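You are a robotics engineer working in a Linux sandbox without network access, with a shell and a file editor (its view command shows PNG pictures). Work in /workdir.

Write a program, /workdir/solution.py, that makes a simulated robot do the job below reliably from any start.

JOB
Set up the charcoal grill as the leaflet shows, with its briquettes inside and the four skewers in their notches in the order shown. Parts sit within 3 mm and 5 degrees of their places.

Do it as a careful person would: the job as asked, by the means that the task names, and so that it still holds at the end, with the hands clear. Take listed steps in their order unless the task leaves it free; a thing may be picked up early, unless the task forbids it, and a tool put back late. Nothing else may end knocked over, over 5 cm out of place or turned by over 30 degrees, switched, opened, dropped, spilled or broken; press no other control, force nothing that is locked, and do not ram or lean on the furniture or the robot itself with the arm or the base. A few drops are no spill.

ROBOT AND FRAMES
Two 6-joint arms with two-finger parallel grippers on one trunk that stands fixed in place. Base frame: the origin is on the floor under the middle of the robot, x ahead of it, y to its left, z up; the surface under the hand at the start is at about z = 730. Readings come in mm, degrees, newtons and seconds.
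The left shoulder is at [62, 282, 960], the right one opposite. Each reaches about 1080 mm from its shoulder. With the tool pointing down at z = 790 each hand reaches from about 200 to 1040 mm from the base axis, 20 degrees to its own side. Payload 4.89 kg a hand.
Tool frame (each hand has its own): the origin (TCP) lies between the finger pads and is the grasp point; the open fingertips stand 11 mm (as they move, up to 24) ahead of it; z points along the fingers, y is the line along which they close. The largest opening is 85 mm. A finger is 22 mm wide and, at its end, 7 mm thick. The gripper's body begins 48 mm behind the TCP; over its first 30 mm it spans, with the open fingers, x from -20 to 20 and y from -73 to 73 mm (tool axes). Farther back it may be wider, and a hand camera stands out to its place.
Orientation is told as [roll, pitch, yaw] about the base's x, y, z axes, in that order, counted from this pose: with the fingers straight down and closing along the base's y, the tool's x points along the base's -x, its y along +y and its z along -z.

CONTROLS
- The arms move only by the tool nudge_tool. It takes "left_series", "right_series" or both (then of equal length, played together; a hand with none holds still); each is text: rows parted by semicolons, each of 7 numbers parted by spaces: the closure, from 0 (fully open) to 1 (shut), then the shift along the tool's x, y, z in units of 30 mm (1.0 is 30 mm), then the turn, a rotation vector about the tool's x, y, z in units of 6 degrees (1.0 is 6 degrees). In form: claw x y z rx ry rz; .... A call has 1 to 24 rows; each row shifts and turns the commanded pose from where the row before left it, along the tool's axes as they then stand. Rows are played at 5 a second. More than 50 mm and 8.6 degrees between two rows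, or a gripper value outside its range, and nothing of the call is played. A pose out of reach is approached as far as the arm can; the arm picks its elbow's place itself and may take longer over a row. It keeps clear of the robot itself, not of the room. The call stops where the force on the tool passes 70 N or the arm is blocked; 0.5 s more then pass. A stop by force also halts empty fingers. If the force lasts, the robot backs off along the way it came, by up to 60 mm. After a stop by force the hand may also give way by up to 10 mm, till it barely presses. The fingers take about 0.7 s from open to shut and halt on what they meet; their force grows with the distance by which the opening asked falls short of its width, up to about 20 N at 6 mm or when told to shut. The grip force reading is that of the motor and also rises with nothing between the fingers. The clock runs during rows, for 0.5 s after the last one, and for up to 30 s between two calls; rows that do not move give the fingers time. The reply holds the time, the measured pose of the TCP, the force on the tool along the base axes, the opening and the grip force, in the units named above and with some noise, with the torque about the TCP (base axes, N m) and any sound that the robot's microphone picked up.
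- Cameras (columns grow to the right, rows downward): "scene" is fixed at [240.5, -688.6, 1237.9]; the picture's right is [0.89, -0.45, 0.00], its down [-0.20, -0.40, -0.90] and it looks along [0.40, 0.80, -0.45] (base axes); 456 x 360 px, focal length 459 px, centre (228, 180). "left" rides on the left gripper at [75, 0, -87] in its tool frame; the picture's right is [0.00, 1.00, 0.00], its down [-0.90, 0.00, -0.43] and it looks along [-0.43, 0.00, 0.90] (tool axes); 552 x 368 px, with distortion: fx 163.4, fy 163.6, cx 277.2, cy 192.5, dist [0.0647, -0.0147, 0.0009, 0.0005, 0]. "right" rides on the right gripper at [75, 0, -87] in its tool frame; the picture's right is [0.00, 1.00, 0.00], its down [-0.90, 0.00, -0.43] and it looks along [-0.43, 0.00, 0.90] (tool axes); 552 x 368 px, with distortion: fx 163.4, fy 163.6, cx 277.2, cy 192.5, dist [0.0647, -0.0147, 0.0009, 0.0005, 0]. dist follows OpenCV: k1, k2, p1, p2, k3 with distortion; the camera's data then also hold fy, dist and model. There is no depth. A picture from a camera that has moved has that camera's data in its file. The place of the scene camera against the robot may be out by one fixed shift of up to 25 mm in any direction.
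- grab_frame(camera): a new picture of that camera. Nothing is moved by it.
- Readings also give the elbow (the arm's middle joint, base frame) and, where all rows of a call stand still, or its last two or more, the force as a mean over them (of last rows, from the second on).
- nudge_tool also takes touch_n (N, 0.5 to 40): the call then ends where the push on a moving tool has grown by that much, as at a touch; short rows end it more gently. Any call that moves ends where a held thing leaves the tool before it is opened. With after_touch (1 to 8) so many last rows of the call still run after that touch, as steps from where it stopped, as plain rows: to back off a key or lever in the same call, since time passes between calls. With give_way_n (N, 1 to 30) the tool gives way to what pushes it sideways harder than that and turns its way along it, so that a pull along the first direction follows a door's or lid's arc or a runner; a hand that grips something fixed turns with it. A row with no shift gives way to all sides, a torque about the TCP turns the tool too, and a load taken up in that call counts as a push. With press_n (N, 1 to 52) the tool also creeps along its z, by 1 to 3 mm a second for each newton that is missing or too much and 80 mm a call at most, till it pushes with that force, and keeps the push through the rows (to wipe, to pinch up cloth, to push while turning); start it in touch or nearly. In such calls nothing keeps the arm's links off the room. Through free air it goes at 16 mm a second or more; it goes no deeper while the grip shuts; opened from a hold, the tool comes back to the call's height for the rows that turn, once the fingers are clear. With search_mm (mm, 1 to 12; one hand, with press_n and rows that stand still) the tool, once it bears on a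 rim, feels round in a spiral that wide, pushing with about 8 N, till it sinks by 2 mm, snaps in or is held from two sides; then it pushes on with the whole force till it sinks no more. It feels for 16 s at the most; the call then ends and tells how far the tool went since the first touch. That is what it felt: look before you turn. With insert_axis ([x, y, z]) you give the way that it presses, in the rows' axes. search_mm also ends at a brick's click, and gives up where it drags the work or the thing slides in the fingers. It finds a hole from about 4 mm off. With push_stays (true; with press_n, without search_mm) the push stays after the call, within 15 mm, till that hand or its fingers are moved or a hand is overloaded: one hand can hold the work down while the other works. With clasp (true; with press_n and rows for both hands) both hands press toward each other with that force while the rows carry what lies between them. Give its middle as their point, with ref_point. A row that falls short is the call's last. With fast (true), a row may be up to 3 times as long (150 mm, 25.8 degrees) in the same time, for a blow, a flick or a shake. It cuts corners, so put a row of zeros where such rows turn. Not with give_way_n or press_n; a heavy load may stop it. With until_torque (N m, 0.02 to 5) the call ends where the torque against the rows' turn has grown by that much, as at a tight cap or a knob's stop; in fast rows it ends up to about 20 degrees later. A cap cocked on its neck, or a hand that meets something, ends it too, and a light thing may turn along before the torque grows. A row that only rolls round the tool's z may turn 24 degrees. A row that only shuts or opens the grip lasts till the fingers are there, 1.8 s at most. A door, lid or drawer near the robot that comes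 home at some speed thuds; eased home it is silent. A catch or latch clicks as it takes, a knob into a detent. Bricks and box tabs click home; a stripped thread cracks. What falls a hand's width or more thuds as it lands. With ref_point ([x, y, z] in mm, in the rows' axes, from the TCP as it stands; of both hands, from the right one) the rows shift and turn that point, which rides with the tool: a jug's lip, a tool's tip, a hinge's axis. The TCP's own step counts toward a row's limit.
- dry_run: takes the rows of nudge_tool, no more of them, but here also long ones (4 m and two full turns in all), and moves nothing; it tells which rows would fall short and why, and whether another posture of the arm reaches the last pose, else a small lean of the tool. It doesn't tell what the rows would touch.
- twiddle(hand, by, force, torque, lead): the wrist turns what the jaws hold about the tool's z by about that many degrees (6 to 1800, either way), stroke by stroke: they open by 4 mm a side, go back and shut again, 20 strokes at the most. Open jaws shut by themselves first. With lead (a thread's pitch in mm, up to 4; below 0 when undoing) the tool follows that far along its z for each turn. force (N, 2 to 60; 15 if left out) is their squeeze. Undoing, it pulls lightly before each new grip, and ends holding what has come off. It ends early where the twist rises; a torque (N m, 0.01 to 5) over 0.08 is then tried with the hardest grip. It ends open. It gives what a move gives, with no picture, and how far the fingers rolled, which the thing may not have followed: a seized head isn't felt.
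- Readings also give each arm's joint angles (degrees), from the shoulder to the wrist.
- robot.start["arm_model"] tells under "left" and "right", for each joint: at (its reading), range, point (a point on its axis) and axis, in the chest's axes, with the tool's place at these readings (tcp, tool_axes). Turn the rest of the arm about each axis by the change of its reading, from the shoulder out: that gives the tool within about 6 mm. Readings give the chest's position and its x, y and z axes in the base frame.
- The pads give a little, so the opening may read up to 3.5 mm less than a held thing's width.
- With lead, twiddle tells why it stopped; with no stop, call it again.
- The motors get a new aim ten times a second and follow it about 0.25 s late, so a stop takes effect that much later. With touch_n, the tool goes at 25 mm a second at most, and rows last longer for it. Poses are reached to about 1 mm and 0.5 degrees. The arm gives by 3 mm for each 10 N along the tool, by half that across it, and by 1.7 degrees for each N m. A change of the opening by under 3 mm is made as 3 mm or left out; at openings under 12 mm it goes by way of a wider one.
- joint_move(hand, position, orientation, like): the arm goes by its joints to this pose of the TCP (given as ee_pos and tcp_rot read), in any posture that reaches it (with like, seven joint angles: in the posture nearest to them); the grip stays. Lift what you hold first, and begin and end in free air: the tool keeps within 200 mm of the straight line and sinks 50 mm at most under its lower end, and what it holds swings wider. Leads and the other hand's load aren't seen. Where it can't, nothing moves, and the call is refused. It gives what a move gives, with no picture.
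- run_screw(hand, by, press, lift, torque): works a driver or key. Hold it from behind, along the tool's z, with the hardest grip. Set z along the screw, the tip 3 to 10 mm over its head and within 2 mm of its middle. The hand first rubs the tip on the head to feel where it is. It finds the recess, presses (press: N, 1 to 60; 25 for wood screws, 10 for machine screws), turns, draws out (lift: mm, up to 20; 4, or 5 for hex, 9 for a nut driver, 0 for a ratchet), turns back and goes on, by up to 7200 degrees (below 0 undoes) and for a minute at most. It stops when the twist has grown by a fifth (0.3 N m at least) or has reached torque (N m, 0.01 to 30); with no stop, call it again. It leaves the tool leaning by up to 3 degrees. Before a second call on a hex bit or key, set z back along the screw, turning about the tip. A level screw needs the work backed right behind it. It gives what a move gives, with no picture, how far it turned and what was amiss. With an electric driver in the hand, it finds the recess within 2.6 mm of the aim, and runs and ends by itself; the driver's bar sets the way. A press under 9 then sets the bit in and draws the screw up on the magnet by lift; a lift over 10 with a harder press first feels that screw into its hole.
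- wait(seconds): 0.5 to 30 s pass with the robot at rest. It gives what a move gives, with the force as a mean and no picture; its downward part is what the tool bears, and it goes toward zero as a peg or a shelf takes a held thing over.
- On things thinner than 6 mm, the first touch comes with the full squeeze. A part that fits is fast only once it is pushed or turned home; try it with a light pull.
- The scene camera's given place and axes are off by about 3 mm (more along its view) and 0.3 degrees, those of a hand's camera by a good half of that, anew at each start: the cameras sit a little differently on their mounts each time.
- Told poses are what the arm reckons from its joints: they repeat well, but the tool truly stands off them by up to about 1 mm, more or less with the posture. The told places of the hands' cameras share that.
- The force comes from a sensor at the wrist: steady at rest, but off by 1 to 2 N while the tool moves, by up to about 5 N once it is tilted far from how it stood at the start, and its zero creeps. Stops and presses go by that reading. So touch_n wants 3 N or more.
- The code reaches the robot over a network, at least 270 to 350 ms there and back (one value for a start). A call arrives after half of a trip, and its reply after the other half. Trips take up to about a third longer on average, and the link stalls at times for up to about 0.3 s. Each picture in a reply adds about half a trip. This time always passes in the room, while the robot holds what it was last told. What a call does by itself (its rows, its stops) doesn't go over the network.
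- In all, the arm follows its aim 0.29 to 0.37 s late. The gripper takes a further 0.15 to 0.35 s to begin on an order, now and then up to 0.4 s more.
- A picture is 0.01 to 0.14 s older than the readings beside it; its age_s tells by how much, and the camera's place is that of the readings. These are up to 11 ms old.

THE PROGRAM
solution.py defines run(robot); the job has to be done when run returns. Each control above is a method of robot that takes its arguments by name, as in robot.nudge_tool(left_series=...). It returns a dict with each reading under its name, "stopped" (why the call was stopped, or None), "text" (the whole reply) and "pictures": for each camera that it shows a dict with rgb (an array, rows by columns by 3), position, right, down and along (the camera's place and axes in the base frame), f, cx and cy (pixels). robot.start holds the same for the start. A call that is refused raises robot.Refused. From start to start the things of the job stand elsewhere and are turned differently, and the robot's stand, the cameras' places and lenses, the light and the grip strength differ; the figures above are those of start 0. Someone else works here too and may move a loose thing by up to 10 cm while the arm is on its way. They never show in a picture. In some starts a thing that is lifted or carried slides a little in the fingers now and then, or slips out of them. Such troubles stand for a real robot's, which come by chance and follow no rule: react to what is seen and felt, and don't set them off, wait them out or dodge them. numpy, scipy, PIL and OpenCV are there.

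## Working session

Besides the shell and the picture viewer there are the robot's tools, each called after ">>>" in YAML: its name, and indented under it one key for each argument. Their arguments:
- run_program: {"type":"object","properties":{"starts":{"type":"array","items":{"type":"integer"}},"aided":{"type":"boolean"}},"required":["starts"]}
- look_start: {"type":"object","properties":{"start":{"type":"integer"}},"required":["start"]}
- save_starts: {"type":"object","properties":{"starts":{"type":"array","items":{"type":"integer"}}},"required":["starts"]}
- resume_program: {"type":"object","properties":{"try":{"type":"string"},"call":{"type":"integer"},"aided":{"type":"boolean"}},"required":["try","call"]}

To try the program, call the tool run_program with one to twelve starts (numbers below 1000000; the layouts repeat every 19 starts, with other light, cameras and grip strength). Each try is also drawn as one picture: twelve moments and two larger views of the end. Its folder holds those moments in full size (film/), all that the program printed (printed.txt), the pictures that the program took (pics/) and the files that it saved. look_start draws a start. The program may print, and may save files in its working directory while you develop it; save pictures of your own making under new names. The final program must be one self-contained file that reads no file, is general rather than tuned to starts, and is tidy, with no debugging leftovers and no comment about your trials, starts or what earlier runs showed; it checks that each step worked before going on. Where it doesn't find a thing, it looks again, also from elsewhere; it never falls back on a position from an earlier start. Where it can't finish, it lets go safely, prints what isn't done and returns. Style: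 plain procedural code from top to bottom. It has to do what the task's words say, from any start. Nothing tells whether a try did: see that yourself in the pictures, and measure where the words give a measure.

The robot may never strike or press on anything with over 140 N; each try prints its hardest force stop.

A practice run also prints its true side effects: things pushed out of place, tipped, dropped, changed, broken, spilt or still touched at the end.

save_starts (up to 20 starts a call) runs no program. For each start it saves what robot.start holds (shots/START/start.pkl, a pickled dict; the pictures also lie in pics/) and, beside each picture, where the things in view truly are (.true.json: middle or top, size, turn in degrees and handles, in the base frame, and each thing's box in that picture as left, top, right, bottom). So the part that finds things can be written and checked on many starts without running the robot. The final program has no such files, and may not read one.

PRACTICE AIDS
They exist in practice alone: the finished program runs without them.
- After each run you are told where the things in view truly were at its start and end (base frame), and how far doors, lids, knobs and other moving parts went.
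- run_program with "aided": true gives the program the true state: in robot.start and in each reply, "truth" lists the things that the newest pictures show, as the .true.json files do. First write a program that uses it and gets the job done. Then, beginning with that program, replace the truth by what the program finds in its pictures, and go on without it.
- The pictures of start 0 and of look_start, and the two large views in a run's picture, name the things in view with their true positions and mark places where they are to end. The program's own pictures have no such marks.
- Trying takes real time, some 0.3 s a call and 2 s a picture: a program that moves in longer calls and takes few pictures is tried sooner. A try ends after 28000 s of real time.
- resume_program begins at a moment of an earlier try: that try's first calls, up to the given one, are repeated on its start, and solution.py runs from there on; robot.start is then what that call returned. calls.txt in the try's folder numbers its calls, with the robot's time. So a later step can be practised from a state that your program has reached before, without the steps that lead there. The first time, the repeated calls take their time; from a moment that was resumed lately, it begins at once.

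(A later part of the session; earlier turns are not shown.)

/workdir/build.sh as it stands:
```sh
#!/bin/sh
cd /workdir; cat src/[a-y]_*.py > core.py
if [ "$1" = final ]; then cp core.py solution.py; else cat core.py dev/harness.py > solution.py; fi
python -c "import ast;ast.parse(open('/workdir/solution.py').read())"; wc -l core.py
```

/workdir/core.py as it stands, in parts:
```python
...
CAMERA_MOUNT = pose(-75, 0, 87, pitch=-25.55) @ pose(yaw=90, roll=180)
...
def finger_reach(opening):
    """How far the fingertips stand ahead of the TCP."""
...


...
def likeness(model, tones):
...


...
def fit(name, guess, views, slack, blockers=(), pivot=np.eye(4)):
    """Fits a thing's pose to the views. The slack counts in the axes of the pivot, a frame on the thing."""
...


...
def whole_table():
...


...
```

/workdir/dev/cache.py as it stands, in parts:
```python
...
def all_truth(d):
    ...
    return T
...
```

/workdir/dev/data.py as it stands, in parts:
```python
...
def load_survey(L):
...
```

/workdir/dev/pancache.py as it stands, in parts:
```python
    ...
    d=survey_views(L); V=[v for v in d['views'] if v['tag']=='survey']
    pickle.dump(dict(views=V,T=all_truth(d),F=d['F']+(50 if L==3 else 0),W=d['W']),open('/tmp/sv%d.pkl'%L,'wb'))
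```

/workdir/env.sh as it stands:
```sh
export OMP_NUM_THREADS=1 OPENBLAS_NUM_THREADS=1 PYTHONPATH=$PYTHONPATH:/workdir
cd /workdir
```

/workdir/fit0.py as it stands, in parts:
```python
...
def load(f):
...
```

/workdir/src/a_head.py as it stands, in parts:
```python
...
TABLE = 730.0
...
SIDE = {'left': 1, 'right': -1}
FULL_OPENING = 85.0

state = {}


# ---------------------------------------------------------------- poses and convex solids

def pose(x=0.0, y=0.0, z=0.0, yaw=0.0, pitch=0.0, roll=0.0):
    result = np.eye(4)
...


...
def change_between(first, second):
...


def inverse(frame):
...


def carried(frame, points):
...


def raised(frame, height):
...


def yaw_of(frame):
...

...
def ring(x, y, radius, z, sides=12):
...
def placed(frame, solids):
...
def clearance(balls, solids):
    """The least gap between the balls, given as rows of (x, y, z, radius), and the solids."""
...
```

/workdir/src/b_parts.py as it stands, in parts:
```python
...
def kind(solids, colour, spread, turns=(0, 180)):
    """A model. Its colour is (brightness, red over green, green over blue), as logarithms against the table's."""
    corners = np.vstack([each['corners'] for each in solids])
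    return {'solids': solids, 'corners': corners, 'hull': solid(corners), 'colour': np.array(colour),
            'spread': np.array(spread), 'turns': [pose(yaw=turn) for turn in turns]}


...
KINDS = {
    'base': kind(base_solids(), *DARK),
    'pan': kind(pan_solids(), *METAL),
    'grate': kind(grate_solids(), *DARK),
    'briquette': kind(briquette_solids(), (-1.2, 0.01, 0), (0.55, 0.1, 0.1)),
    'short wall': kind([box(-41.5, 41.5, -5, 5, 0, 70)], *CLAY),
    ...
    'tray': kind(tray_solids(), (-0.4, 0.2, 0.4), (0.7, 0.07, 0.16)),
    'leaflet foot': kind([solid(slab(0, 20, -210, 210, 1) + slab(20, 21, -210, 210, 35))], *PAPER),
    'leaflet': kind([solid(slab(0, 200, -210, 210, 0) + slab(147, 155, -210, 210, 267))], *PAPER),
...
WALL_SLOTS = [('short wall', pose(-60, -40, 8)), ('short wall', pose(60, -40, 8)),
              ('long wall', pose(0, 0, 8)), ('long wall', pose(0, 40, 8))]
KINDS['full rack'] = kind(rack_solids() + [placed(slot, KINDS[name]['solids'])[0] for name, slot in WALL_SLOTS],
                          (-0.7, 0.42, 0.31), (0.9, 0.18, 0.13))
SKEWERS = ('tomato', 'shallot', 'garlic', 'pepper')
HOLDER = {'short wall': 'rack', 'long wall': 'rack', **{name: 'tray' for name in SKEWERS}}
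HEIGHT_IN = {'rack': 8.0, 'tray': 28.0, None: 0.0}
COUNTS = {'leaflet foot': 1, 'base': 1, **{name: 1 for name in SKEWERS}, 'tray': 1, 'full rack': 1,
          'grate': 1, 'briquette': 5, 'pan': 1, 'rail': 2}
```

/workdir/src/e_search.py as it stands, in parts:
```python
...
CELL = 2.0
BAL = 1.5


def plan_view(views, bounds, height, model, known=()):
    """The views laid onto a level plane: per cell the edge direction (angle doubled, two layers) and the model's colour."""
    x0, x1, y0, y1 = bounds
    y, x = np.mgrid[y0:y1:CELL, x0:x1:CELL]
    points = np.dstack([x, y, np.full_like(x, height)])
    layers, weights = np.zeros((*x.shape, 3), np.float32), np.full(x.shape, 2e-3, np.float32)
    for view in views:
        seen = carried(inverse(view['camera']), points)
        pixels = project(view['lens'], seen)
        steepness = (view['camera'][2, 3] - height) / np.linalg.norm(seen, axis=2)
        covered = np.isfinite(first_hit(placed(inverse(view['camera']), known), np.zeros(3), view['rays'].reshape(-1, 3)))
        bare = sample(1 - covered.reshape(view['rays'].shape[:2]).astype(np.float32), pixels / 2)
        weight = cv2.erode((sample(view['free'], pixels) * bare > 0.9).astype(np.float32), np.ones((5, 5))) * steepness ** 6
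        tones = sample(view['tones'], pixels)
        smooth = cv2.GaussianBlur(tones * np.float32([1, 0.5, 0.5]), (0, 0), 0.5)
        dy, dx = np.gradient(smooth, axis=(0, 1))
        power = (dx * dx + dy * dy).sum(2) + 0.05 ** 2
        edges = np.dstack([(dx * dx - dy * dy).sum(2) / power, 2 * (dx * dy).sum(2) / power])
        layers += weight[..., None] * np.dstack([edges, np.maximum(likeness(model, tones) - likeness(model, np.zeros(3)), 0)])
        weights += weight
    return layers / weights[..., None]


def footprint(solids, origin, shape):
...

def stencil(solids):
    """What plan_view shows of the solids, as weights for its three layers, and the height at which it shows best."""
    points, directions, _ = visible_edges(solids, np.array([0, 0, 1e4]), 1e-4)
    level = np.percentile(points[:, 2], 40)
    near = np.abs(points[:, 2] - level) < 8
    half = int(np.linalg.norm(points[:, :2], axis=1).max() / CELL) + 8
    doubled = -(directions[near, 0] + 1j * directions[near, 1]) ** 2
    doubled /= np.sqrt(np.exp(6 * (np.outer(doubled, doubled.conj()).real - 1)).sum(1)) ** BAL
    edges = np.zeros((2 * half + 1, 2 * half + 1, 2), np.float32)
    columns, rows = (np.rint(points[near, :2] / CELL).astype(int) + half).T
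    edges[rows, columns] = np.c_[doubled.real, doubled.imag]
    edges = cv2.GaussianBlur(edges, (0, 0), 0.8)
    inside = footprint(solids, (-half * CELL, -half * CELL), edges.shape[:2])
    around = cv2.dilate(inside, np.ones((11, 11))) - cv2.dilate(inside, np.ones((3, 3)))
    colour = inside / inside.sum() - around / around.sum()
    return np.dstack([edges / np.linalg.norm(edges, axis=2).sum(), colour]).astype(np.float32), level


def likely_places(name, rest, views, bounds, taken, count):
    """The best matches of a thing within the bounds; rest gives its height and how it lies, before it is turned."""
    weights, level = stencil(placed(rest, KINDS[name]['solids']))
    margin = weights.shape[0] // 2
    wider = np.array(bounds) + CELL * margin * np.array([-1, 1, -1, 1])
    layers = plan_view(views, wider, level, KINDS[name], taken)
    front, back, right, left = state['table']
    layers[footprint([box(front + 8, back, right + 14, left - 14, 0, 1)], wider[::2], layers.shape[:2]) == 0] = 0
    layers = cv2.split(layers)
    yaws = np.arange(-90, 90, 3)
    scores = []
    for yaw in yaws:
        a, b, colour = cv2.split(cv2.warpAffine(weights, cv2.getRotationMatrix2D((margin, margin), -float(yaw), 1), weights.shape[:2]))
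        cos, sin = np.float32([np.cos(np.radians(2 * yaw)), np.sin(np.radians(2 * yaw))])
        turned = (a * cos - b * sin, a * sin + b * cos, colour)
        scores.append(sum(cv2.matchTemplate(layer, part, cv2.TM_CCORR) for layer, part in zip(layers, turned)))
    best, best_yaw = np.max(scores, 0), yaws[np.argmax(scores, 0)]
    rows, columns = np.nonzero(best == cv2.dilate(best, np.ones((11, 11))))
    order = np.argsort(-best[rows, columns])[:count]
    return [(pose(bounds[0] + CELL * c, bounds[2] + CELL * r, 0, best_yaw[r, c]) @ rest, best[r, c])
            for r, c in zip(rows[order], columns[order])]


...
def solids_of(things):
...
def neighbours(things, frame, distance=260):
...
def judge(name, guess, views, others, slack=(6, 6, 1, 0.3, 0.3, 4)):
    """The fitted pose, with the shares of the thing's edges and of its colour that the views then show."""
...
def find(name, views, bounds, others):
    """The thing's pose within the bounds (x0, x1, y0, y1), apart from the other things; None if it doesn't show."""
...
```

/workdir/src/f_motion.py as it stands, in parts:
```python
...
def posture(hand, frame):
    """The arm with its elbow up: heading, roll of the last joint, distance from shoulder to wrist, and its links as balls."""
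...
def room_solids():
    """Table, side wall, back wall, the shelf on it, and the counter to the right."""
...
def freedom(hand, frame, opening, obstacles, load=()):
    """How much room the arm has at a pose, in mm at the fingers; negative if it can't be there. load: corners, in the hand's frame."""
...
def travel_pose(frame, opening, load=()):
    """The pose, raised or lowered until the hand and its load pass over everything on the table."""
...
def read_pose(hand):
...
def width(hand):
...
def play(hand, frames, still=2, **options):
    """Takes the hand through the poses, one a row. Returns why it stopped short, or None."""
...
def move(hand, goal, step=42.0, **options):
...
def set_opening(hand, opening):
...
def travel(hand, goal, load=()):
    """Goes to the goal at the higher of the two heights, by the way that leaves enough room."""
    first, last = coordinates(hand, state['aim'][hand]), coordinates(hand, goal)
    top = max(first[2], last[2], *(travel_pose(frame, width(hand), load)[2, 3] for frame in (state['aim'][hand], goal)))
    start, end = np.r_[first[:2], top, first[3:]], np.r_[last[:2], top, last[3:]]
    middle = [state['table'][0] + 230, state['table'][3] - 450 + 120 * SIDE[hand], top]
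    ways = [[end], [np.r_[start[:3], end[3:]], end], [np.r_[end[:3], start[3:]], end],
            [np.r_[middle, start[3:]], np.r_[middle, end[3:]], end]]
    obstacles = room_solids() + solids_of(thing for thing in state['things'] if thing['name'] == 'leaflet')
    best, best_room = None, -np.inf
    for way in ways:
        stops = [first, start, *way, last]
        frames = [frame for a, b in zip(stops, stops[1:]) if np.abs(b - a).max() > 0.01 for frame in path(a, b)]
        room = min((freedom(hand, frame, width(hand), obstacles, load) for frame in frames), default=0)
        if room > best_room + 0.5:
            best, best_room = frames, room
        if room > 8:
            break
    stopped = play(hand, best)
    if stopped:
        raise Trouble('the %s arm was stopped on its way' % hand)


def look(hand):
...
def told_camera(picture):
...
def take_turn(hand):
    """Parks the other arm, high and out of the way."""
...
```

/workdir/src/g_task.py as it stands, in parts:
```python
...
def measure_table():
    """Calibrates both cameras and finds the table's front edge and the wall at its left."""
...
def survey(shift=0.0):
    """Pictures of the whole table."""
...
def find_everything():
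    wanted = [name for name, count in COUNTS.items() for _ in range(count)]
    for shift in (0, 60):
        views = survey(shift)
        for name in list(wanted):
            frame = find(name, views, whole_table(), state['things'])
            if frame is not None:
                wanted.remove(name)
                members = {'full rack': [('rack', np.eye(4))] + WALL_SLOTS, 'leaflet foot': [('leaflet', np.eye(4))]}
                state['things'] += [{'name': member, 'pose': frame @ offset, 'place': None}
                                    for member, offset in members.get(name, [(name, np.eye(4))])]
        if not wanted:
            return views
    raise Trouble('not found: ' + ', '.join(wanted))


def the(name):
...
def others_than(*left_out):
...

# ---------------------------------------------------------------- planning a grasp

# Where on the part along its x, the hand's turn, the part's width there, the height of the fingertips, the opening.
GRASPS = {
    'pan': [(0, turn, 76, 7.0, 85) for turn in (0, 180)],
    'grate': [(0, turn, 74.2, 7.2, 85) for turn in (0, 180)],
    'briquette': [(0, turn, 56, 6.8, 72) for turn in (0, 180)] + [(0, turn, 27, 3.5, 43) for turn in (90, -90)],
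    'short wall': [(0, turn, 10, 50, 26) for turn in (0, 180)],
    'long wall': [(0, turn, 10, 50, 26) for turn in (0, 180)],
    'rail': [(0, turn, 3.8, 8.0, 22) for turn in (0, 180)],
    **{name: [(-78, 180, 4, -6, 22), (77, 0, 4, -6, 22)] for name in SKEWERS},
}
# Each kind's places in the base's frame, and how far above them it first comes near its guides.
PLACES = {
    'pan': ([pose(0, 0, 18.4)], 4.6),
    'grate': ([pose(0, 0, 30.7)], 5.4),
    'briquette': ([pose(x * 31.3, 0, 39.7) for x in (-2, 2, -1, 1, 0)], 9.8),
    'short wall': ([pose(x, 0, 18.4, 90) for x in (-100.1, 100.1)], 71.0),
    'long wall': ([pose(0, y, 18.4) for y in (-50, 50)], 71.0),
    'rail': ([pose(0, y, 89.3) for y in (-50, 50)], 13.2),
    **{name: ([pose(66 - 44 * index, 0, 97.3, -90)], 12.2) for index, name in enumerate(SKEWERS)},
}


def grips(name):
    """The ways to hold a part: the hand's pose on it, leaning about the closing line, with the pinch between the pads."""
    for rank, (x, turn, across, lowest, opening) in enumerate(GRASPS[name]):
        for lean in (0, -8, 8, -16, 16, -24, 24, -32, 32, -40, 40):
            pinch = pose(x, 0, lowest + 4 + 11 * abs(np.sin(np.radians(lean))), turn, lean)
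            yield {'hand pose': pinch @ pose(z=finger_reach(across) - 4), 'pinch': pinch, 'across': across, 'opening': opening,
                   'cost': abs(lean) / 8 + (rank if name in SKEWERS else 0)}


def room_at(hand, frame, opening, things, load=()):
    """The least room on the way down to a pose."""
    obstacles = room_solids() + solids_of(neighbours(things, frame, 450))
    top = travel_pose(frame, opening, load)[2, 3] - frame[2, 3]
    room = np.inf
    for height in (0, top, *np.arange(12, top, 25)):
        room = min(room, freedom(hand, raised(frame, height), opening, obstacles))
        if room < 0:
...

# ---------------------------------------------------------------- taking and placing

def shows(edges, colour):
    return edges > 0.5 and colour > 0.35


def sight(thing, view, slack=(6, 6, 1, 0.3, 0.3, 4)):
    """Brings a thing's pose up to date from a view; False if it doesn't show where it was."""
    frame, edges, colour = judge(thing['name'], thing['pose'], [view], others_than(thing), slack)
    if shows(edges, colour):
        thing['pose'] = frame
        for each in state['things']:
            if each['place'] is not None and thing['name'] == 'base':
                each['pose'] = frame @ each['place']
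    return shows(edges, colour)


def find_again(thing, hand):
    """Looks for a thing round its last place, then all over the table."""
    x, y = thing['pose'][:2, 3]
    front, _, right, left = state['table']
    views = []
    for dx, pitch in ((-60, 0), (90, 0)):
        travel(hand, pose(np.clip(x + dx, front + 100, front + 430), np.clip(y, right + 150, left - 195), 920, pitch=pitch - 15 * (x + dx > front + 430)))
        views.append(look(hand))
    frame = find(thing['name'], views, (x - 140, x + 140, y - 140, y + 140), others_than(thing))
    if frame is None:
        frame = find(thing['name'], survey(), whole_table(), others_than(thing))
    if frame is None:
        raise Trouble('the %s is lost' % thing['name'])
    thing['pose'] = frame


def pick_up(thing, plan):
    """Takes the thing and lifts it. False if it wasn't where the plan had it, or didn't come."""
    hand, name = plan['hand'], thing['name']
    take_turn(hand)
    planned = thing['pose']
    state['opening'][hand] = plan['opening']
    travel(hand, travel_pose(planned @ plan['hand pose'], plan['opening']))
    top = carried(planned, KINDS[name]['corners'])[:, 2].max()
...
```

```bash
cd /workdir && . ./env.sh && python - <<'EOF'
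from dev.sub import sub
sub('src/b_parts.py',
("""'spread': np.array(spread), 'turns': [pose(yaw=turn) for turn in turns]}""","""'spread': np.array(spread), 'turns': [pose(yaw=turn) for turn in turns],
            'holes': [each for each in solids if each['shade'] < 0]}"""))
sub('src/e_search.py',
("BAL = 1.5\n",""),
("    doubled /= np.sqrt(np.exp(6 * (np.outer(doubled, doubled.conj()).real - 1)).sum(1)) ** BAL\n",""),
('''def plan_view(views''','''def marks(model, tones):
    """Where a plan view shows the model's holes, darker than all round them, or if it has none, its colour."""
    if not model['holes']:
        return np.maximum(likeness(model, tones) - likeness(model, np.zeros(3)), 0)
    brightness = cv2.GaussianBlur(tones[..., 0], (0, 0), 0.6)
    around = np.min([np.roll(brightness, np.rint(step[:2]).astype(int), (0, 1)) for step in ring(0, 0, 3.6, 0, 8)], 0)
    return cv2.dilate(np.clip((around - brightness) / 0.15, 0, 1), np.ones((3, 3)))


def plan_view(views'''),
("(angle doubled, two layers) and the model's colour.","(angle doubled, two layers) and the model's marks."),
("np.maximum(likeness(model, tones) - likeness(model, np.zeros(3)), 0)])","marks(model, tones)])"),
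('''def stencil(solids):''','''def stencil(solids, marked):'''),
("inside = footprint(solids, (-half","inside = footprint(marked, (-half"),
("stencil(placed(rest, KINDS[name]['solids']))","stencil(placed(rest, KINDS[name]['solids']), placed(rest, KINDS[name]['holes'] or KINDS[name]['solids']))"))
EOF
cat > dev/searchtest.py <<'EOF'
from dev.cache import *
import pickle
for L in map(int,sys.argv[1:]):
    d=pickle.load(open('/tmp/sv%d.pkl'%L,'rb')); V,T=d['views'],d['T']; F,W=d['F'],d['W']; state.update(table=(F,F+714,W-968,W),things=[])
    for name in [n for n,c in COUNTS.items() for _ in range(c)]:
        others=state['things']; rest = pose(z=TABLE + HEIGHT_IN[HOLDER.get(name)])
        taken = [placed(thing['pose'], [KINDS[thing['name']]['hull']])[0] for thing in others if HOLDER.get(name) != thing['name']]
        C=[]
        for g,m in likely_places(name,rest,V,whole_table(),taken,4):
            for turn in KINDS[name]['turns'] if name == 'full rack' else [np.eye(4)]:
                f,e,c=judge(name,g@turn,V,others); dist=min([np.linalg.norm(p[:2,3]-f[:2,3]) for n,p in T if n==name],default=-1); C.append((m+e+c,m,e,c,dist,f))
        C.sort(key=lambda c:-c[0]); f=C[0][-1]
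        for k,c in enumerate(C): print(L,name.replace(' ','_'),k,'%.2f %.2f %.2f %.1f'%c[1:5])
        members = {'full rack': [('rack', np.eye(4))] + WALL_SLOTS, 'leaflet foot': [('leaflet', np.eye(4))]}
        state['things'] += [{'name': member, 'pose': f @ offset, 'place': None} for member, offset in members.get(name, [(name, np.eye(4))])]
EOF
cat > dev/searchsum.py <<'EOF'
import sys,collections,numpy as np
np.set_printoptions(precision=2,suppress=True)
R=collections.defaultdict(list)
for f in sys.argv[1:]:
    for l in open(f): p=l.split(); R[p[1]].append([float(x) for x in p[:1]+p[2:]])
for n,a in R.items():
    a=np.array(a); top=a[a[:,1]==0]; bad=a[a[:,5]>15]
    print('%-13s top min'%n,top[:,2:5].min(0),'median',np.median(top[:,2:5],0),'maxerr %.1f (L%d)'%(top[:,5].max(),top[top[:,5].argmax(),0]),'| false max',bad[:,2:5].max(0) if len(bad) else '', 'sum %.2f vs %.2f'%(top[:,2:5].sum(1).min(),bad[:,2:5].sum(1).max(initial=0)))
EOF
time (python dev/searchtest.py 0 1 2 3 4 5 6 7 8 9 > tmp/s1.txt & python dev/searchtest.py 10 11 12 13 14 15 16 17 18 > tmp/s2.txt; wait); python dev/searchsum.py tmp/s1.txt tmp/s2.txt
```

```text
leaflet_foot  top min [0.66 0.56 0.51] median [0.82 0.63 0.65] maxerr -1.0 (L0) | false max  sum 1.90 vs 0.00
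base          top min [0.89 0.65 0.79] median [0.97 0.71 0.83] maxerr 1.5 (L2) | false max [0.84 0.42 0.79] sum 2.37 vs 1.94
tomato        top min [0.99 0.7  0.61] median [1.05 0.89 0.64] maxerr 1.3 (L11) | false max [0.59 0.7  0.56] sum 2.34 vs 1.82
shallot       top min [0.94 0.75 0.61] median [1.   0.84 0.66] maxerr 1.8 (L3) | false max [0.65 0.68 0.58] sum 2.36 vs 1.83
garlic        top min [0.85 0.7  0.44] median [0.93 0.82 0.56] maxerr 3.1 (L6) | false max [0.82 0.71 0.56] sum 2.14 vs 1.98
pepper        top min [0.93 0.58 0.52] median [0.97 0.67 0.59] maxerr 5.1 (L10) | false max [0.3  0.54 0.  ] sum 2.11 vs 0.82
tray          top min [0.52 0.51 0.62] median [0.57 0.63 0.71] maxerr 11.3 (L18) | false max [0.63 0.64 0.76] sum 1.73 vs 1.95
full_rack     top min [0.94 0.68 0.69] median [1.02 0.83 0.75] maxerr 1.5 (L2) | false max [0.83 0.66 0.68] sum 2.36 vs 2.02
grate         top min [0.53 0.69 0.71] median [0.6  0.82 0.88] maxerr 1.4 (L14) | false max [0.53 0.76 0.9 ] sum 2.06 vs 2.11
briquette     top min [1.15 0.58 0.68] median [1.5  0.93 0.94] maxerr 11.1 (L10) | false max [0.75 0.63 0.88] sum 2.62 vs 2.00
pan           top min [0.54 0.51 0.97] median [0.64 0.67 1.  ] maxerr 1.6 (L3) | false max [0.42 0.44 1.  ] sum 2.05 vs 1.79
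rail          top min [0.93 0.68 0.93] median [1.18 0.8  0.99] maxerr 2.0 (L6) | false max [1.05 0.54 1.  ] sum 2.66 vs 2.50
real	4m58.447s
user	9m19.752s
sys	0m7.643s
```

```bash
cd /workdir && . ./env.sh && python - <<'EOF'
from dev.sub import sub
s=open('src/g_task.py').read()
a=s.index('# ---------------------------------------------------------------- planning a grasp')
head=s[:a]
open('src/g_task.py','w').write(head.rstrip()+'\n')
open('src/h_plan.py','w').write('''

# ---------------------------------------------------------------- planning a grasp

# Where on the part along its x, the hand's turn, the part's width there, the height of the fingertips, the opening, a cost.
GRASPS = {
    'pan': [(0, turn, 76, 7.0, 85, 0) for turn in (0, 180)],
    'grate': [(0, turn, 74.8, 7.5, 85, 0) for turn in (0, 180)] + [(0, turn, 34, 11.8, 50, 3) for turn in (90, -90)],
    'briquette': [(0, turn, 56, 6.8, 72, 0) for turn in (0, 180)] + [(0, turn, 27, 3.5, 43, 1) for turn in (90, -90)],
    'short wall': [(0, turn, 10, 41, 24, 0) for turn in (0, 180)],
    'long wall': [(0, turn, 10, 41, 24, 0) for turn in (0, 180)],
    'rail': [(0, turn, 3.8, 8.0, 22, 0) for turn in (0, 180)],
    **{name: [(-78, 180, 4, -6, 22, 0), (77, 0, 4, -6, 22, 1)] for name in SKEWERS},
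}
# Each kind's places in the base's frame, and how far above them it first comes near its guides.
PLACES = {
    'pan': ([pose(0, 0, 20)], 4.6),
    'grate': ([pose(0, 0, 31.8)], 6.5),
    'briquette': ([pose(x * 31.3, 0, 42.2) for x in (-2, 2, -1, 1, 0)], 9.8),
    'short wall': ([pose(x, 0, 20, 90) for x in (-100.1, 100.1)], 70.3),
    'long wall': ([pose(0, y, 20) for y in (-50, 50)], 70.3),
    'rail': ([pose(0, y, 90.3) for y in (-50, 50)], 13.0),
    **{name: ([pose(66 - 44 * index, 0, 98.3, -90)], 12.2) for index, name in enumerate(SKEWERS)},
}


def grips(name):
    """The ways to hold a part. The hand may lean about its closing line; a rail's blade also tips into a sideways lean."""
    for x, turn, across, lowest, opening, cost in GRASPS[name]:
        for lean in (0, -8, 8, -16, 16, -24, 24, -32, 32, -40, 40):
            for tip in (0, -8, 8, -14, 14) if name == 'rail' else (0,):
                pinch = pose(x, 0, lowest + 4 + 11 * abs(np.sin(np.radians(lean))) + abs(tip) / 10, turn, lean)
                back = pose(z=finger_reach(across) - 4)
                yield {'take': pinch @ pose(roll=tip) @ back, 'hold': pinch @ back, 'pinch': pinch, 'across': across,
                       'opening': opening, 'cost': cost + abs(lean) / 8 + abs(tip) / 3}


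def room_at(hand, frame, opening, things, load=()):
    """The least room on the way down to a pose."""
    obstacles = room_solids() + solids_of(neighbours(things, frame, 450))
    top = travel_pose(frame, opening, load)[2, 3] - frame[2, 3]
    room = np.inf
    for height in (0, top, *np.arange(12, top, 25)):
        room = min(room, freedom(hand, raised(frame, height), opening, obstacles))
        if room < 0:
            break
    return room


def plan_transfer(thing, targets):
    """The best hand, grip and target for bringing a thing to one of the targets, or None."""
    model, options = KINDS[thing['name']], []
    for hand in SIDE:
        for grip in grips(thing['name']):
            pick = thing['pose'] @ grip['take']
            _, roll, stretch, _ = posture(hand, pick)
            cost = grip['cost'] + stretch / 400 + 0.4 * (hand == state['parked']) + abs(roll) / 300
            options.append((cost, hand, grip, pick, roll))
    best = None
    for cost, hand, grip, pick, roll in sorted(options, key=lambda option: option[0]):
        if best and cost >= best['cost']:
            break
        room = room_at(hand, pick, grip['opening'], state['things'])
        if room < 0.5:
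            continue
        load = carried(inverse(grip['hold']), model['hull']['corners'])
        for index, target in enumerate(targets):
            for turn in model['turns']:
                put = target @ turn @ grip['hold']
                total = cost + 4 / room + abs(posture(hand, put)[1] - roll) / 200 + index / 50
                if best and total >= best['cost']:
                    continue
                room_there = room_at(hand, put, min(grip['across'] + 10, grip['opening']), others_than(thing), load)
                if room_there > 0.5 and (not best or total + 2 / room_there < best['cost']):
                    best = dict(grip, hand=hand, index=index, turn=turn, load=load, cost=total + 2 / room_there)
    return best


def free_spots(thing):
    """Poses on the bare table where the thing can be put down to be taken anew, the nearest first."""
    front, _, right, left = state['table']
    obstacles, spots = solids_of(others_than(thing)), []
    radius = np.linalg.norm(KINDS[thing['name']]['corners'][:, :2], axis=1).max() + 35
    for x in np.arange(front + radius, front + 460, 30):
        for y in np.arange(right + 150, left - 190, 30):
            if clearance(np.array([[x, y, TABLE + 10, radius]]), obstacles) > 0:
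                spots.append(pose(x, y, TABLE))
    spots.sort(key=lambda spot: np.linalg.norm(spot[:2, 3] - thing['pose'][:2, 3]))
    return [spot @ pose(yaw=yaw) for spot in spots[:6] for yaw in (0, 45, 90, 135)]


def next_move(name):
    """Which loose part of a kind to take, the plan for it, and its place: in the base, or (without anchor) on the table."""
    base, same = the('base'), [thing for thing in state['things'] if thing['name'] == name]
    free = [place for place in PLACES[name][0]
            if all(thing['place'] is None or np.linalg.norm((thing['place'] - place)[:3, 3]) > 10 for thing in same)]
    loose = sorted((thing for thing in same if thing['place'] is None),
                   key=lambda thing: np.linalg.norm(thing['pose'][:2, 3] - base['pose'][:2, 3]))
    for anchor in (base, None):
        for thing in loose:
            places = free if anchor else free_spots(thing)
            plan = plan_transfer(thing, [base['pose'] @ place for place in places] if anchor else places)
            if plan:
                return thing, plan, anchor, places[plan['index']] @ plan['turn']
    raise Trouble('the %s cannot be reached' % name)
''')
open('src/i_act.py','w').write('''

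# ---------------------------------------------------------------- taking and placing

NUDGES = [(0, 0), (0, 0), (1.3, 0), (-1.3, 0), (0, 1.3), (0, -1.3)]


def levelled(thing):
    """The thing's pose, at the height and in the attitude in which it rests."""
    return pose(*thing['pose'][:2, 3], 0, yaw_of(thing['pose'] @ inverse(thing['rest']))) @ thing['rest']


def sight(thing, view, slack=(6, 6, 0.7, 0.3, 0.3, 4)):
    """Brings a thing's pose up to date from a view; False if it doesn't show where it was."""
    frame, edges, colour = judge(thing['name'], levelled(thing), [view], others_than(thing), slack)
    shows = edges > 0.5 and colour > 0.15
    if shows:
        settle(thing, frame)
    return shows


def settle(thing, frame):
    """Notes a thing's new pose, and with the base's that of all parts in it."""
    thing['pose'] = frame
    for each in state['things']:
        if each['place'] is not None and thing['name'] == 'base':
            each['pose'] = frame @ each['place']


def find_again(thing, hand, load=()):
    """Looks for a thing round its last place, then all over the table."""
    x, y = thing['pose'][:2, 3]
    front, _, right, left = state['table']
    views = []
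    for ahead in (x - 60, x + 90):
        goal = pose(np.clip(ahead, front + 100, front + 415), np.clip(y, right + 150, left - 195), 920, pitch=-15 * (ahead > front + 400))
        travel(hand, goal, load)
        views.append(look(hand))
    frame = find(thing['name'], views, (x - 140, x + 140, y - 140, y + 140), others_than(thing))
    if frame is None and not len(load):
        frame = find(thing['name'], survey(), whole_table(), others_than(thing))
    if frame is None:
        raise Trouble('the %s is lost' % thing['name'])
    thing['rest'] = pose(z=TABLE + HEIGHT_IN[HOLDER.get(thing['name'])])
    turns = KINDS[thing['name']]['turns']
    settle(thing, min((frame @ turn for turn in turns), key=lambda each: abs(change_between(thing['pose'], each)[5])))


def holding(plan):
    return max(plan['across'] - 5, 0.8) < width(plan['hand']) < plan['across'] + 3


def pick_up(thing, plan):
    """Takes the thing and lifts it. False if it wasn't where the plan had it, or didn't come."""
    hand, planned = plan['hand'], thing['pose']
    take_turn(hand)
    state['opening'][hand] = plan['opening']
    travel(hand, travel_pose(planned @ plan['take'], plan['opening']))
    above = carried(planned, KINDS[thing['name']]['corners'])[:, 2].max() + 22 - (planned @ plan['pinch'])[2, 3]
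    for stage in range(2):
        if not sight(thing, look(hand)):
            find_again(thing, hand)
            return False
        if np.abs(change_between(planned, thing['pose'])).max() > 6:
            return False
        grasp = thing['pose'] @ plan['take']
        if move(hand, raised(grasp, above), 25, still=2 - stage):
            return False
    if move(hand, grasp, 5, touch_n=6):
        return False
    set_opening(hand, 0)
    plan['held'] = plan['taken'] = inverse(plan['hold'])
    plan['origin'] = thing['pose']
    if holding(plan) and not move(hand, raised(grasp, 25), 8, still=0):
        move(hand, travel_pose(grasp, plan['across'], plan['load']), 25)
    if not holding(plan):
        set_opening(hand, plan['opening'])
        return False
    return True


def sight_in_hand(thing, plan, view):
    """Measures how the thing sits in the fingers. True if that is as it was taken."""
    own = [dict(view, camera=view['mount'])]
    near, near_edges = fit(thing['name'], plan['taken'], own, (0.5, 0.2, 0.4, 0.2, 0.3, 0.2), pivot=plan['pinch'])
    far, far_edges = fit(thing['name'], plan['taken'], own, (8, 0.3, 8, 0.3, 8, 0.3), pivot=plan['pinch'])
    slid = far_edges > max(near_edges + 0.15, 0.5)
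    plan['held'] = far if slid else near
    thing['pose'] = view['where'] @ plan['held']
    return not slid


def way_in(name, entry):
    """The poses, from just over its guides down to a little under its place, by which a part goes in.

    A wall dips one end between its posts first, and is slid towards that end before it is levelled.
    """
    steps = [(0, entry + 5, 0), (0, entry - 6, 0)]
    if 'wall' in name:
        dip = np.degrees(4 / KINDS[name]['corners'][:, 0].max())
        steps = [(-2.2, entry + 9, dip), (-2.2, entry - 0.5, dip), (0.8, entry - 0.5, dip), (0.8, entry - 5, 0), (0, entry - 12, 0)]
    steps = np.array([step for step in steps if step[1] > 3] + [(0, 3, 0), (0, -3, 0)])
    pace = [4.5 if 3 <= b[1] and a[1] < entry - 5.5 else 1.5 for a, b in zip(steps, steps[1:])]
    rows = [row for a, b, step in zip(steps, steps[1:], pace) for row in np.linspace(a, b, int(np.linalg.norm(b - a) / step) + 2)[1:]]
    return [pose(x, 0, z, pitch=dip) for x, z, dip in [steps[0], *rows]]


def let_go(thing, plan):
    hand = plan['hand']
    thing['pose'] = read_pose(hand) @ plan['held']
    set_opening(hand, min(plan['across'] + 10, plan['opening']))
    move(hand, raised(state['aim'][hand], 30), 10, still=0)
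    move(hand, travel_pose(state['aim'][hand], plan['opening']), 25)


def set_down(thing, plan, where):
    """Lowers the held thing until it stands at a pose outside the grill, and lets go. False if it was lost on the way."""
    hand, goal = plan['hand'], where @ inverse(plan['held'])
    travel(hand, travel_pose(goal, plan['across'], plan['load']), plan['load'])
    if not holding(plan):
        return False
    move(hand, raised(goal, -4), 5, still=0, touch_n=6)
    let_go(thing, plan)
    thing['pose'], thing['rest'] = where, pose(z=where[2, 3])
    return True


def insert(thing, plan, place):
    """Brings the held thing to its place in the base. Tells whether it is 'in', 'lost' on the way, or 'blocked'."""
    hand, base = plan['hand'], the('base')
    way = way_in(thing['name'], PLACES[thing['name']][1])

    def goal(offset):
        return base['pose'] @ place @ pose(*NUDGES[thing['misses'] % len(NUDGES)]) @ offset @ inverse(plan['held'])

    travel(hand, travel_pose(goal(way[0]), plan['across'], plan['load']), plan['load'])
    for attempt in range(2):
        for stage in range(2):
            view = look(hand)
            if not holding(plan):
                return 'lost'
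            sight_in_hand(thing, plan, view)
            if not sight(base, view, (4, 4, 0.7, 0.3, 0.3, 2)):
                find_again(base, hand, plan['load'])
                return 'blocked'
            start = goal(way[0])
            move(hand, raised(start, max(state['aim'][hand][2, 3] - start[2, 3], 0)), still=1)
            if stage == 0 and state['aim'][hand][2, 3] > start[2, 3] + 2:
                move(hand, start, 6.5, touch_n=6)
        play(hand, [goal(offset) for offset in way], still=0, touch_n=5 + 2 * min(thing['misses'], 3))
        if not holding(plan):
            return 'lost'
        if read_pose(hand)[2, 3] - goal(np.eye(4))[2, 3] < 2.5:
            let_go(thing, plan)
            return 'in'
        thing['misses'] += 1
        move(hand, raised(state['aim'][hand], start[2, 3] + 4 - state['aim'][hand][2, 3]), 8)
    return 'blocked'


def install(name):
    """Puts one more part of a kind into the grill."""
    base = the('base')
    for attempt in range(10):
        thing, plan, anchor, place = next_move(name)
        if not pick_up(thing, plan):
            continue
        sight_in_hand(thing, plan, look(plan['hand']))
        outcome = insert(thing, plan, place) if anchor else 'aside'
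        if outcome in ('blocked', 'aside') and not set_down(thing, plan, plan['origin'] if anchor else place):
            outcome = 'lost'
        if outcome == 'lost':
            set_opening(plan['hand'], plan['opening'])
            find_again(thing, plan['hand'])
        if outcome == 'in':
            view = look(plan['hand'])
            sight(base, view, (3, 3, 0.7, 0.3, 0.3, 2))
            thing['pose'] = base['pose'] @ place
            thing['rest'] = pose(z=thing['pose'][2, 3])
            sight(thing, view, (4, 4, 2, 2, 2, 4))
            thing['place'] = place
            return
    raise Trouble('the %s would not go in' % name)


STEPS = ['pan', 'grate'] + ['briquette'] * 5 + ['short wall'] * 2 + ['long wall'] * 2 + ['rail'] * 2 + list(SKEWERS)


def run(robot):
    state.update(robot=robot, reply=robot.start, things=[], white={}, parked=None,
                 opening={hand: FULL_OPENING for hand in SIDE}, mount={hand: CAMERA_MOUNT for hand in SIDE})
    state['aim'] = {hand: read_pose(hand) for hand in SIDE}
    state['told mount'] = {hand: inverse(read_pose(hand)) @ told_camera(robot.start['pictures'][hand]) for hand in SIDE}
    try:
        measure_table()
        find_everything()
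        base = the('base')
        if base['pose'][1, 0] < 0:
            base['pose'] = base['pose'] @ pose(yaw=180)
        for name in STEPS:
            install(name)
        take_turn(state['parked'])
    except Trouble as trouble:
        print('Not done:', trouble)
''')
sub('src/a_head.py',("state = {}\n",'''state = {}


class Trouble(Exception):
    """Something that keeps the job from being finished."""
'''))
sub('src/g_task.py',("""[{'name': member, 'pose': frame @ offset, 'place': None}
""","""[{'name': member, 'pose': frame @ offset, 'place': None, 'misses': 0,
                                     'rest': pose(z=TABLE + HEIGHT_IN[HOLDER.get(member)])}
"""))
sub('src/f_motion.py',("""    stopped = play(hand, best)
    if stopped:
""","""    if play(hand, best) and not len(load):
"""))
EOF
cat > dev/harness.py <<'EOF'

# ======== development harness
import pickle as _pk, traceback as _tb, time as _tm, re as _re
np.set_printoptions(precision=1, suppress=True, linewidth=200)
_LOG, _TXT = [], []
_NAMES = {'grill base':'base','ash pan':'pan','fire grate':'grate','charcoal briquette':'briquette','long clay wall':'long wall','short clay wall':'short wall','notched rail':'rail','tomato skewer':'tomato','shallot skewer':'shallot','garlic skewer':'garlic','pepper skewer':'pepper'}
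def _say(*a): _TXT.append('[%d %.0fs] ' % (len(_LOG), state.get('reply', {}).get('time_s', 0)) + _re.sub(r'\[ +', '[', _re.sub(r'(?<=\S) +', ' ', ' '.join(str(x) for x in a))))
def _p(f): return np.r_[f[:3, 3], Rotation.from_matrix(f[:3, :3]).as_euler('xyz', degrees=True)]
def _true(name, frame):
    T = [t for t in (state.get('_truth') or []) if _NAMES.get(t['name']) == name]
    if not T: return ''
    c = KINDS[name]['corners']; c = carried(frame, (c.min(0) + c.max(0)) / 2); t = min(T, key=lambda t: np.linalg.norm(t['centre'] - c))
    return 'ERR %s %.1f tilt %s/%.1f' % ((c - t['centre']) @ frame[:3, :3], (yaw_of(frame) - t['yaw'] - 90 * (name in SKEWERS) + 90) % 180 - 90, t['tilt'], np.degrees(np.arccos(min(1, abs(frame[2, 2])))))
class _Recorder:
    def __init__(self, robot): self.r = robot; self.start = robot.start; self.Refused = robot.Refused
    def __getattr__(self, method):
        def call(**kw):
            r = getattr(self.r, method)(**kw); _LOG.append((method, kw, _pack(r)))
            if method == 'grab_frame': state['_truth'] = r.get('truth')
            else:
                h = 'left' if 'left_series' in kw else 'right'; o = {k: v for k, v in kw.items() if 'series' not in k}
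                extra = [l for l in r['text'].split('\n') if not _re.match('time_s|left|right|chest|stopped', l)]
                if r['stopped'] or extra:
                    _say('   call', h, o, r[h + '_ee_pos'], 'F', r[h + '_force'], 'w', r[h + '_grip_width'], _re.sub(r'stopped in row (\d+).*as much as was asked.*', r'TOUCH \1', r['stopped'] or ''), extra or '')
            return r
        return call
def _pack(r):
    r = dict(r); r['pictures'] = {k: dict(p, rgb=cv2.imencode('.png', p['rgb'])[1]) for k, p in (r.get('pictures') or {}).items()}; return r
def _wrap(name, before=None, after=None):
    f = globals().get(name)
    if f is None: return
    def g(*a, **k):
        if before: before(*a, **k)
        r = f(*a, **k)
        if after: after(r, *a, **k)
        return r
    globals()[name] = g
_HELD = []
def _held(r, t, plan, v):
    _say('  HELD', t['name'], r, 'd', change_between(plan['taken'], plan['held']), 'w', width(v['hand']), 'nominal', _true(t['name'], v['where'] @ plan['taken']))
    _HELD.append(dict(k=len(_LOG), name=t['name'], taken=plan['taken'], pinch=plan['pinch'], held=plan['held']))
def _hooks():
    _wrap('install', lambda n, *a: _say('==== install', n))
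    _wrap('measure_table', None, lambda r: _say('table', np.array(state['table']), *[change_between(CAMERA_MOUNT, m) for m in state['mount'].values()]))
    _wrap('find', None, lambda r, n, *a, **k: _say('find', n, None if r is None else _p(r)))
    _wrap('find_again', lambda t, *a, **k: _say('!! FIND AGAIN', t['name']))
    _wrap('next_move', None, lambda r, n: _say('plan', n, _p(r[0]['pose']), r[1]['hand'], _p(r[1]['take']), 'to', _p(r[3])[[0, 1, 5]], 'RELAY' if r[2] is None else '', '%.1f' % r[1]['cost']))
    _wrap('judge', None, lambda r, n, g, V, *a, **k: len(V) == 1 and _say('  judge', n, 'd', change_between(g, r[0]), '%.2f %.2f' % r[1:3], _true(n, r[0])))
    _wrap('fit', None, lambda r, n, g, V, *a, **k: V[0]['camera'] is V[0]['mount'] and _say('    fit', n, 'd', change_between(g, r[0]), '%.2f' % r[1], _true(n, V[0]['where'] @ r[0])))
    _wrap('sight_in_hand', None, _held)
    _wrap('look', lambda h: state.update(_aim=state['aim'][h]), lambda r, h: _say(' look', h, _p(r['where']), 'vs aim', change_between(state['_aim'], r['where'])))
    for n in ('pick_up', 'insert', 'set_down'): _wrap(n, None, lambda r, *a, n=n: _say(' %s ->' % n, r))
    _wrap('let_go', lambda t, plan: _say(' let go at', _p(inverse(the('base')['pose']) @ read_pose(plan['hand']) @ plan['held']), 'F', state['reply'][plan['hand'] + '_force']))
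_core_run = run
def run(robot):
    _hooks(); t = _tm.time()
    try: _core_run(_Recorder(robot))
    except Exception: _say(_tb.format_exc()); print(_tb.format_exc()[-600:])
    _say('real time %.0f cpu %.0f' % (_tm.time() - t, _tm.process_time()))
    _pk.dump(dict(start=_pack(robot.start), log=_LOG, held=_HELD), open('log.pkl', 'wb')); open('log.txt', 'w').write('\n'.join(_TXT) + '\n')
EOF
cat > dev/plantest.py <<'EOF'
from dev.cache import *
for L in map(int,sys.argv[1:]):
    d=load_survey(L); F,W=d['F']+(50 if L==3 else 0),d['W']; T=all_truth(d)
    state.update(table=(F,F+714,W-968,W),parked='right',things=[dict(name=n.replace('full ',''),pose=p,place=None,misses=0,rest=pose(z=p[2,3])) for n,p in T])
    lf=[(872,80),(837,64),(889,149),(1031,166),(862,181),(939,23),(971,144),(922,145),(815,108),(833,132),(944,176),(815,187),(838,219),(931,75),(827,167),(926,355),(979,230),(966,152),(980,238)][L]
    state['things'].append(dict(name='leaflet',pose=pose(*lf,730),place=None)); base=the('base')
    if base['pose'][1,0]<0: base['pose']=base['pose']@pose(yaw=180)
    s='';t0=time.time()
    for name in STEPS:
        for k in range(3):
            try: thing,p,anchor,place=next_move(name)
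            except Trouble as e: s+=' NONE:'+name; break
            e=Rotation.from_matrix(p['take'][:3,:3]).as_euler('xyz',degrees=True); s+=' %s%s:%s%s%s/%.0f'%('' if anchor else 'RELAY',name[:2],p['hand'][0],'%+d'%round(e[1]) if abs(e[1])>1 else '','r%d'%round(e[0]) if abs(e[0])>1 else '',p['cost'])+('t' if p['pinch'][0,3]>50 else '')+('s' if abs(abs(e[2])-90)<20 else '')
            state['parked']='left' if p['hand']=='right' else 'right'
            if anchor: thing['place']=place; thing['pose']=base['pose']@place; break
            thing['pose']=place
    print(L,s,'%.0fs'%(time.time()-t0),flush=True)
EOF
(timeout 500 python dev/plantest.py 0 1 2 3 4 5 6 7 8 9 > tmp/p1.txt 2>&1 & timeout 500 python dev/plantest.py 10 11 12 13 14 15 16 17 18 > tmp/p2.txt 2>&1; wait); cat tmp/p1.txt tmp/p2.txt | cut -c1-220; python -c "
from dev.lab import *
for n in ('short wall','pan','rail'): print(n,[tuple(np.round([f[0,3],f[2,3],np.degrees(np.arcsin(f[0,2]))],1).tolist()) for f in way_in(n,PLACES[n][1])])"
```

```text
0  pa:l/2 gr:l-8/4 br:l/3 br:r/4 br:l/4 br:l/3 br:l+16/6 sh:l/3 sh:l+8/4 lo:l/3 lo:l/3 ra:r/4 ra:r/3 to:l/5 sh:l/4 ga:r/6t pe:l/4 4s
1  pa:l/2 gr:l/2 br:l/3 br:l/5s br:l/3 br:l+32/8 RELAYbr:l-8/6s br:l/3 sh:l/3 sh:l/3 lo:l/3 lo:l/3 ra:l/3 ra:l/3 to:r/6t sh:l/5 ga:r/6t pe:l/4 6s
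2  pa:l/3 gr:l-16/5 br:l/2 br:l/3 br:l-8/4 br:l-24/7 br:l-24/7 sh:l/3 sh:l/3 lo:l/3 lo:l/3 ra:l/3 ra:r/4 to:r/5 sh:l/5 ga:l/4 pe:l/4 5s
3  pa:l/3 gr:l/3 br:l/3 br:l-8/5 br:l/4 br:l+24/7 RELAYbr:l-32/8s br:l-8/5 sh:l/3 sh:l/3 lo:l/3 lo:l/3 ra:r/4 ra:rr14/11 to:r/4 sh:r/4 ga:r/6t pe:r/4 5s
4  pa:l/3 gr:l/2 br:l/3 br:l/3 br:l/3 br:l+16/6 RELAYbr:l-32/8s br:l/3 sh:l/3 sh:l/3 lo:l/3 lo:l/3 ra:l/4 ra:r/4 to:r/4 sh:r/4 ga:l/6 pe:r/4 5s
5  pa:l+16/5 gr:l/3 br:l/3 br:l/3 br:l+40/8 RELAYbr:l-16/6s br:l/3 RELAYbr:l-32/8s br:l/3 sh:l/3 sh:l/3 lo:l/3 lo:l/3 ra:l/4 ra:r/4 to:r/3 sh:r/3 ga:r/4 pe:r/3 7s
6  pa:l/3 gr:l/3 br:l/3 br:l/3 br:l-8/4 br:l+40/8 RELAYbr:l+24/7s br:l/3 sh:l/3 sh:l/3 lo:l/3 lo:l/3 ra:l/3 ra:r/4 to:l/6t sh:r/5 ga:l/5 pe:l/4 6s
7  pa:l/3 gr:l/3 br:l/3 br:l/3 br:l-16/6 br:l+40/10 RELAYbr:l+32/8s br:l/3 sh:l/3 sh:l/3 lo:l/3 lo:l/3 ra:l-8/7 ra:r/4 to:r/4 sh:r/4 ga:l/7 pe:r/4 7s
8  pa:l/2 gr:l/2 br:l/2 br:l/3 br:l-24/6 br:l-32/7 br:l-16/6 sh:l/3 sh:l/3 lo:l/3 lo:l/3 ra:l/3 ra:l/3 to:l/4 sh:l/3 ga:l/4 pe:r/4 4s
9  pa:l/3 gr:l/2 br:l/3 br:l/3 br:l/3 br:l/3 br:l-32/7 sh:l/3 sh:l/3 lo:l/3 lo:l/3 ra:l/3 ra:r/4 to:r/3 sh:r/3 ga:r/3 pe:r/3 4s
10  pa:l/3 gr:l/3 br:l-8/6s br:l/3 br:l+16/6 br:l-40/11 RELAYbr:l+32/9s br:l/3 sh:l/3 sh:l/3 lo:l/3 lo:l/3 ra:r/3 ra:r/3 to:r/5t sh:r/3 ga:l/5 pe:r/4 6s
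11  pa:l/3 gr:l/2 br:l/3 br:l-8/6s br:l-8/4 br:l-16/5 RELAYbr:l-32/7s br:l/3 sh:l/3 sh:l-8/4 lo:l/3 lo:l/3 ra:l/3 ra:l/3 to:r/4 sh:r/3 ga:l/5 pe:r/4 6s
12  pa:l/2 gr:l/3 br:l/2 br:l+8/4 br:l/3 br:l-8/4 br:l-16/6 sh:l/3 sh:l/4 lo:l/3 lo:l/3 ra:l/3 ra:l/3 to:r/4 sh:r/4 ga:r/4 pe:r/4 4s
13  pa:l-8/4 gr:l-16/8s br:l/4s br:l/3 br:l/3 br:l/3 br:l+32/8 sh:l/3 sh:l/3 lo:l/3 lo:l/3 ra:r/4 ra:r/3 to:r/3 sh:r/4 ga:l/5 pe:r/4 4s
14  pa:l/2 gr:l/2 br:l/3 br:l/3 br:l/3 br:l-8/4 RELAYbr:l-16/5s br:l/2 sh:l/3 sh:l/3 lo:l/3 lo:l/3 ra:l/3 ra:l/3 to:r/5t sh:l/5 ga:r/6t pe:l/4 6s
15  pa:l/3 gr:l/3 br:l/3 br:l/3 br:l-16/5 br:l+24/7 RELAYbr:l-16/6s br:l/3 sh:l/3 sh:l/3 lo:l/3 lo:l/3 ra:l/3 ra:r/4 to:r+16/5 sh:r/4 ga:r/4 pe:r/4 5s
16  pa:l/3 gr:l/3 br:l/3 br:l/4 br:l+32/7 br:l+24/6 br:l-24/7 sh:l/3 sh:l/3 lo:l/3 lo:l/3 ra:r/4 ra:rr8/9 to:r/5 sh:l/4 ga:r/6t pe:l/5 5s
17  pa:l/3 gr:l-24/9s br:l/3 br:l/3 br:l/5 br:l/3 br:l/3 sh:l/3 sh:l/3 lo:l/3 lo:l/3 ra:r/4 ra:r/4 to:r/5 sh:r/4 ga:l/5 pe:l/4 4s
18  pa:l/3 gr:l/3 br:l/3 br:l/4 br:l-8/5s br:l-16/6 RELAYbr:l+40/9s br:l/3 sh:l/3 sh:l/3 lo:l/3 lo:l/3 ra:l/3 ra:r/4 to:r/3 sh:r/4 ga:r/3 pe:r/4 5s
short wall [(-2.2, 79.3, 5.5), (-2.2, 77.9, 5.5), (-2.2, 76.6, 5.5), (-2.2, 75.2, 5.5), (-2.2, 73.9, 5.5), (-2.2, 72.5, 5.5), (-2.2, 71.2, 5.5), (-2.2, 69.8, 5.5), (-1.2, 69.8, 5.5), (-0.2, 69.8, 5.5), (0.8, 69.8, 5.5), (0.8, 68.9, 4.4), (0.8, 68.0, 3.3), (0.8, 67.1, 2.2), (0.8, 66.2, 1.1), (0.8, 65.3, 0.0), (0.6, 63.9, 0.0), (0.5, 62.5, 0.0), (0.3, 61.1, 0.0), (0.2, 59.7, 0.0), (0.0, 58.3, 0.0), (0.0, 54.0, 0.0), (0.0, 49.8, 0.0), (0.0, 45.5, 0.0), (0.0, 41.3, 0.0), (0.0, 37.0, 0.0), (0.0, 32.8, 0.0), (0.0, 28.5, 0.0), (0.0, 24.3, 0.0), (0.0, 20.0, 0.0), (0.0, 15.8, 0.0), (0.0, 11.5, 0.0), (0.0, 7.3, 0.0), (0.0, 3.0, 0.0), (0.0, 1.8, 0.0), (0.0, 0.6, 0.0), (0.0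, -0.6, 0.0), (0.0, -1.8, 0.0), (0.0, -3.0, 0.0)]
pan [(0.0, 9.6, 0.0), (0.0, 8.3, 0.0), (0.0, 7.0, 0.0), (0.0, 5.6, 0.0), (0.0, 4.3, 0.0), (0.0, 3.0, 0.0), (0.0, 1.8, 0.0), (0.0, 0.6, 0.0), (0.0, -0.6, 0.0), (0.0, -1.8, 0.0), (0.0, -3.0, 0.0)]
rail [(0.0, 18.0, 0.0), (0.0, 16.6, 0.0), (0.0, 15.2, 0.0), (0.0, 13.9, 0.0), (0.0, 12.5, 0.0), (0.0, 11.1, 0.0), (0.0, 9.8, 0.0), (0.0, 8.4, 0.0), (0.0, 7.0, 0.0), (0.0, 3.0, 0.0), (0.0, 1.8, 0.0), (0.0, 0.6, 0.0), (0.0, -0.6, 0.0), (0.0, -1.8, 0.0), (0.0, -3.0, 0.0)]
```

```bash
cd /workdir && ./build.sh
```

```text
1102 core.py
```

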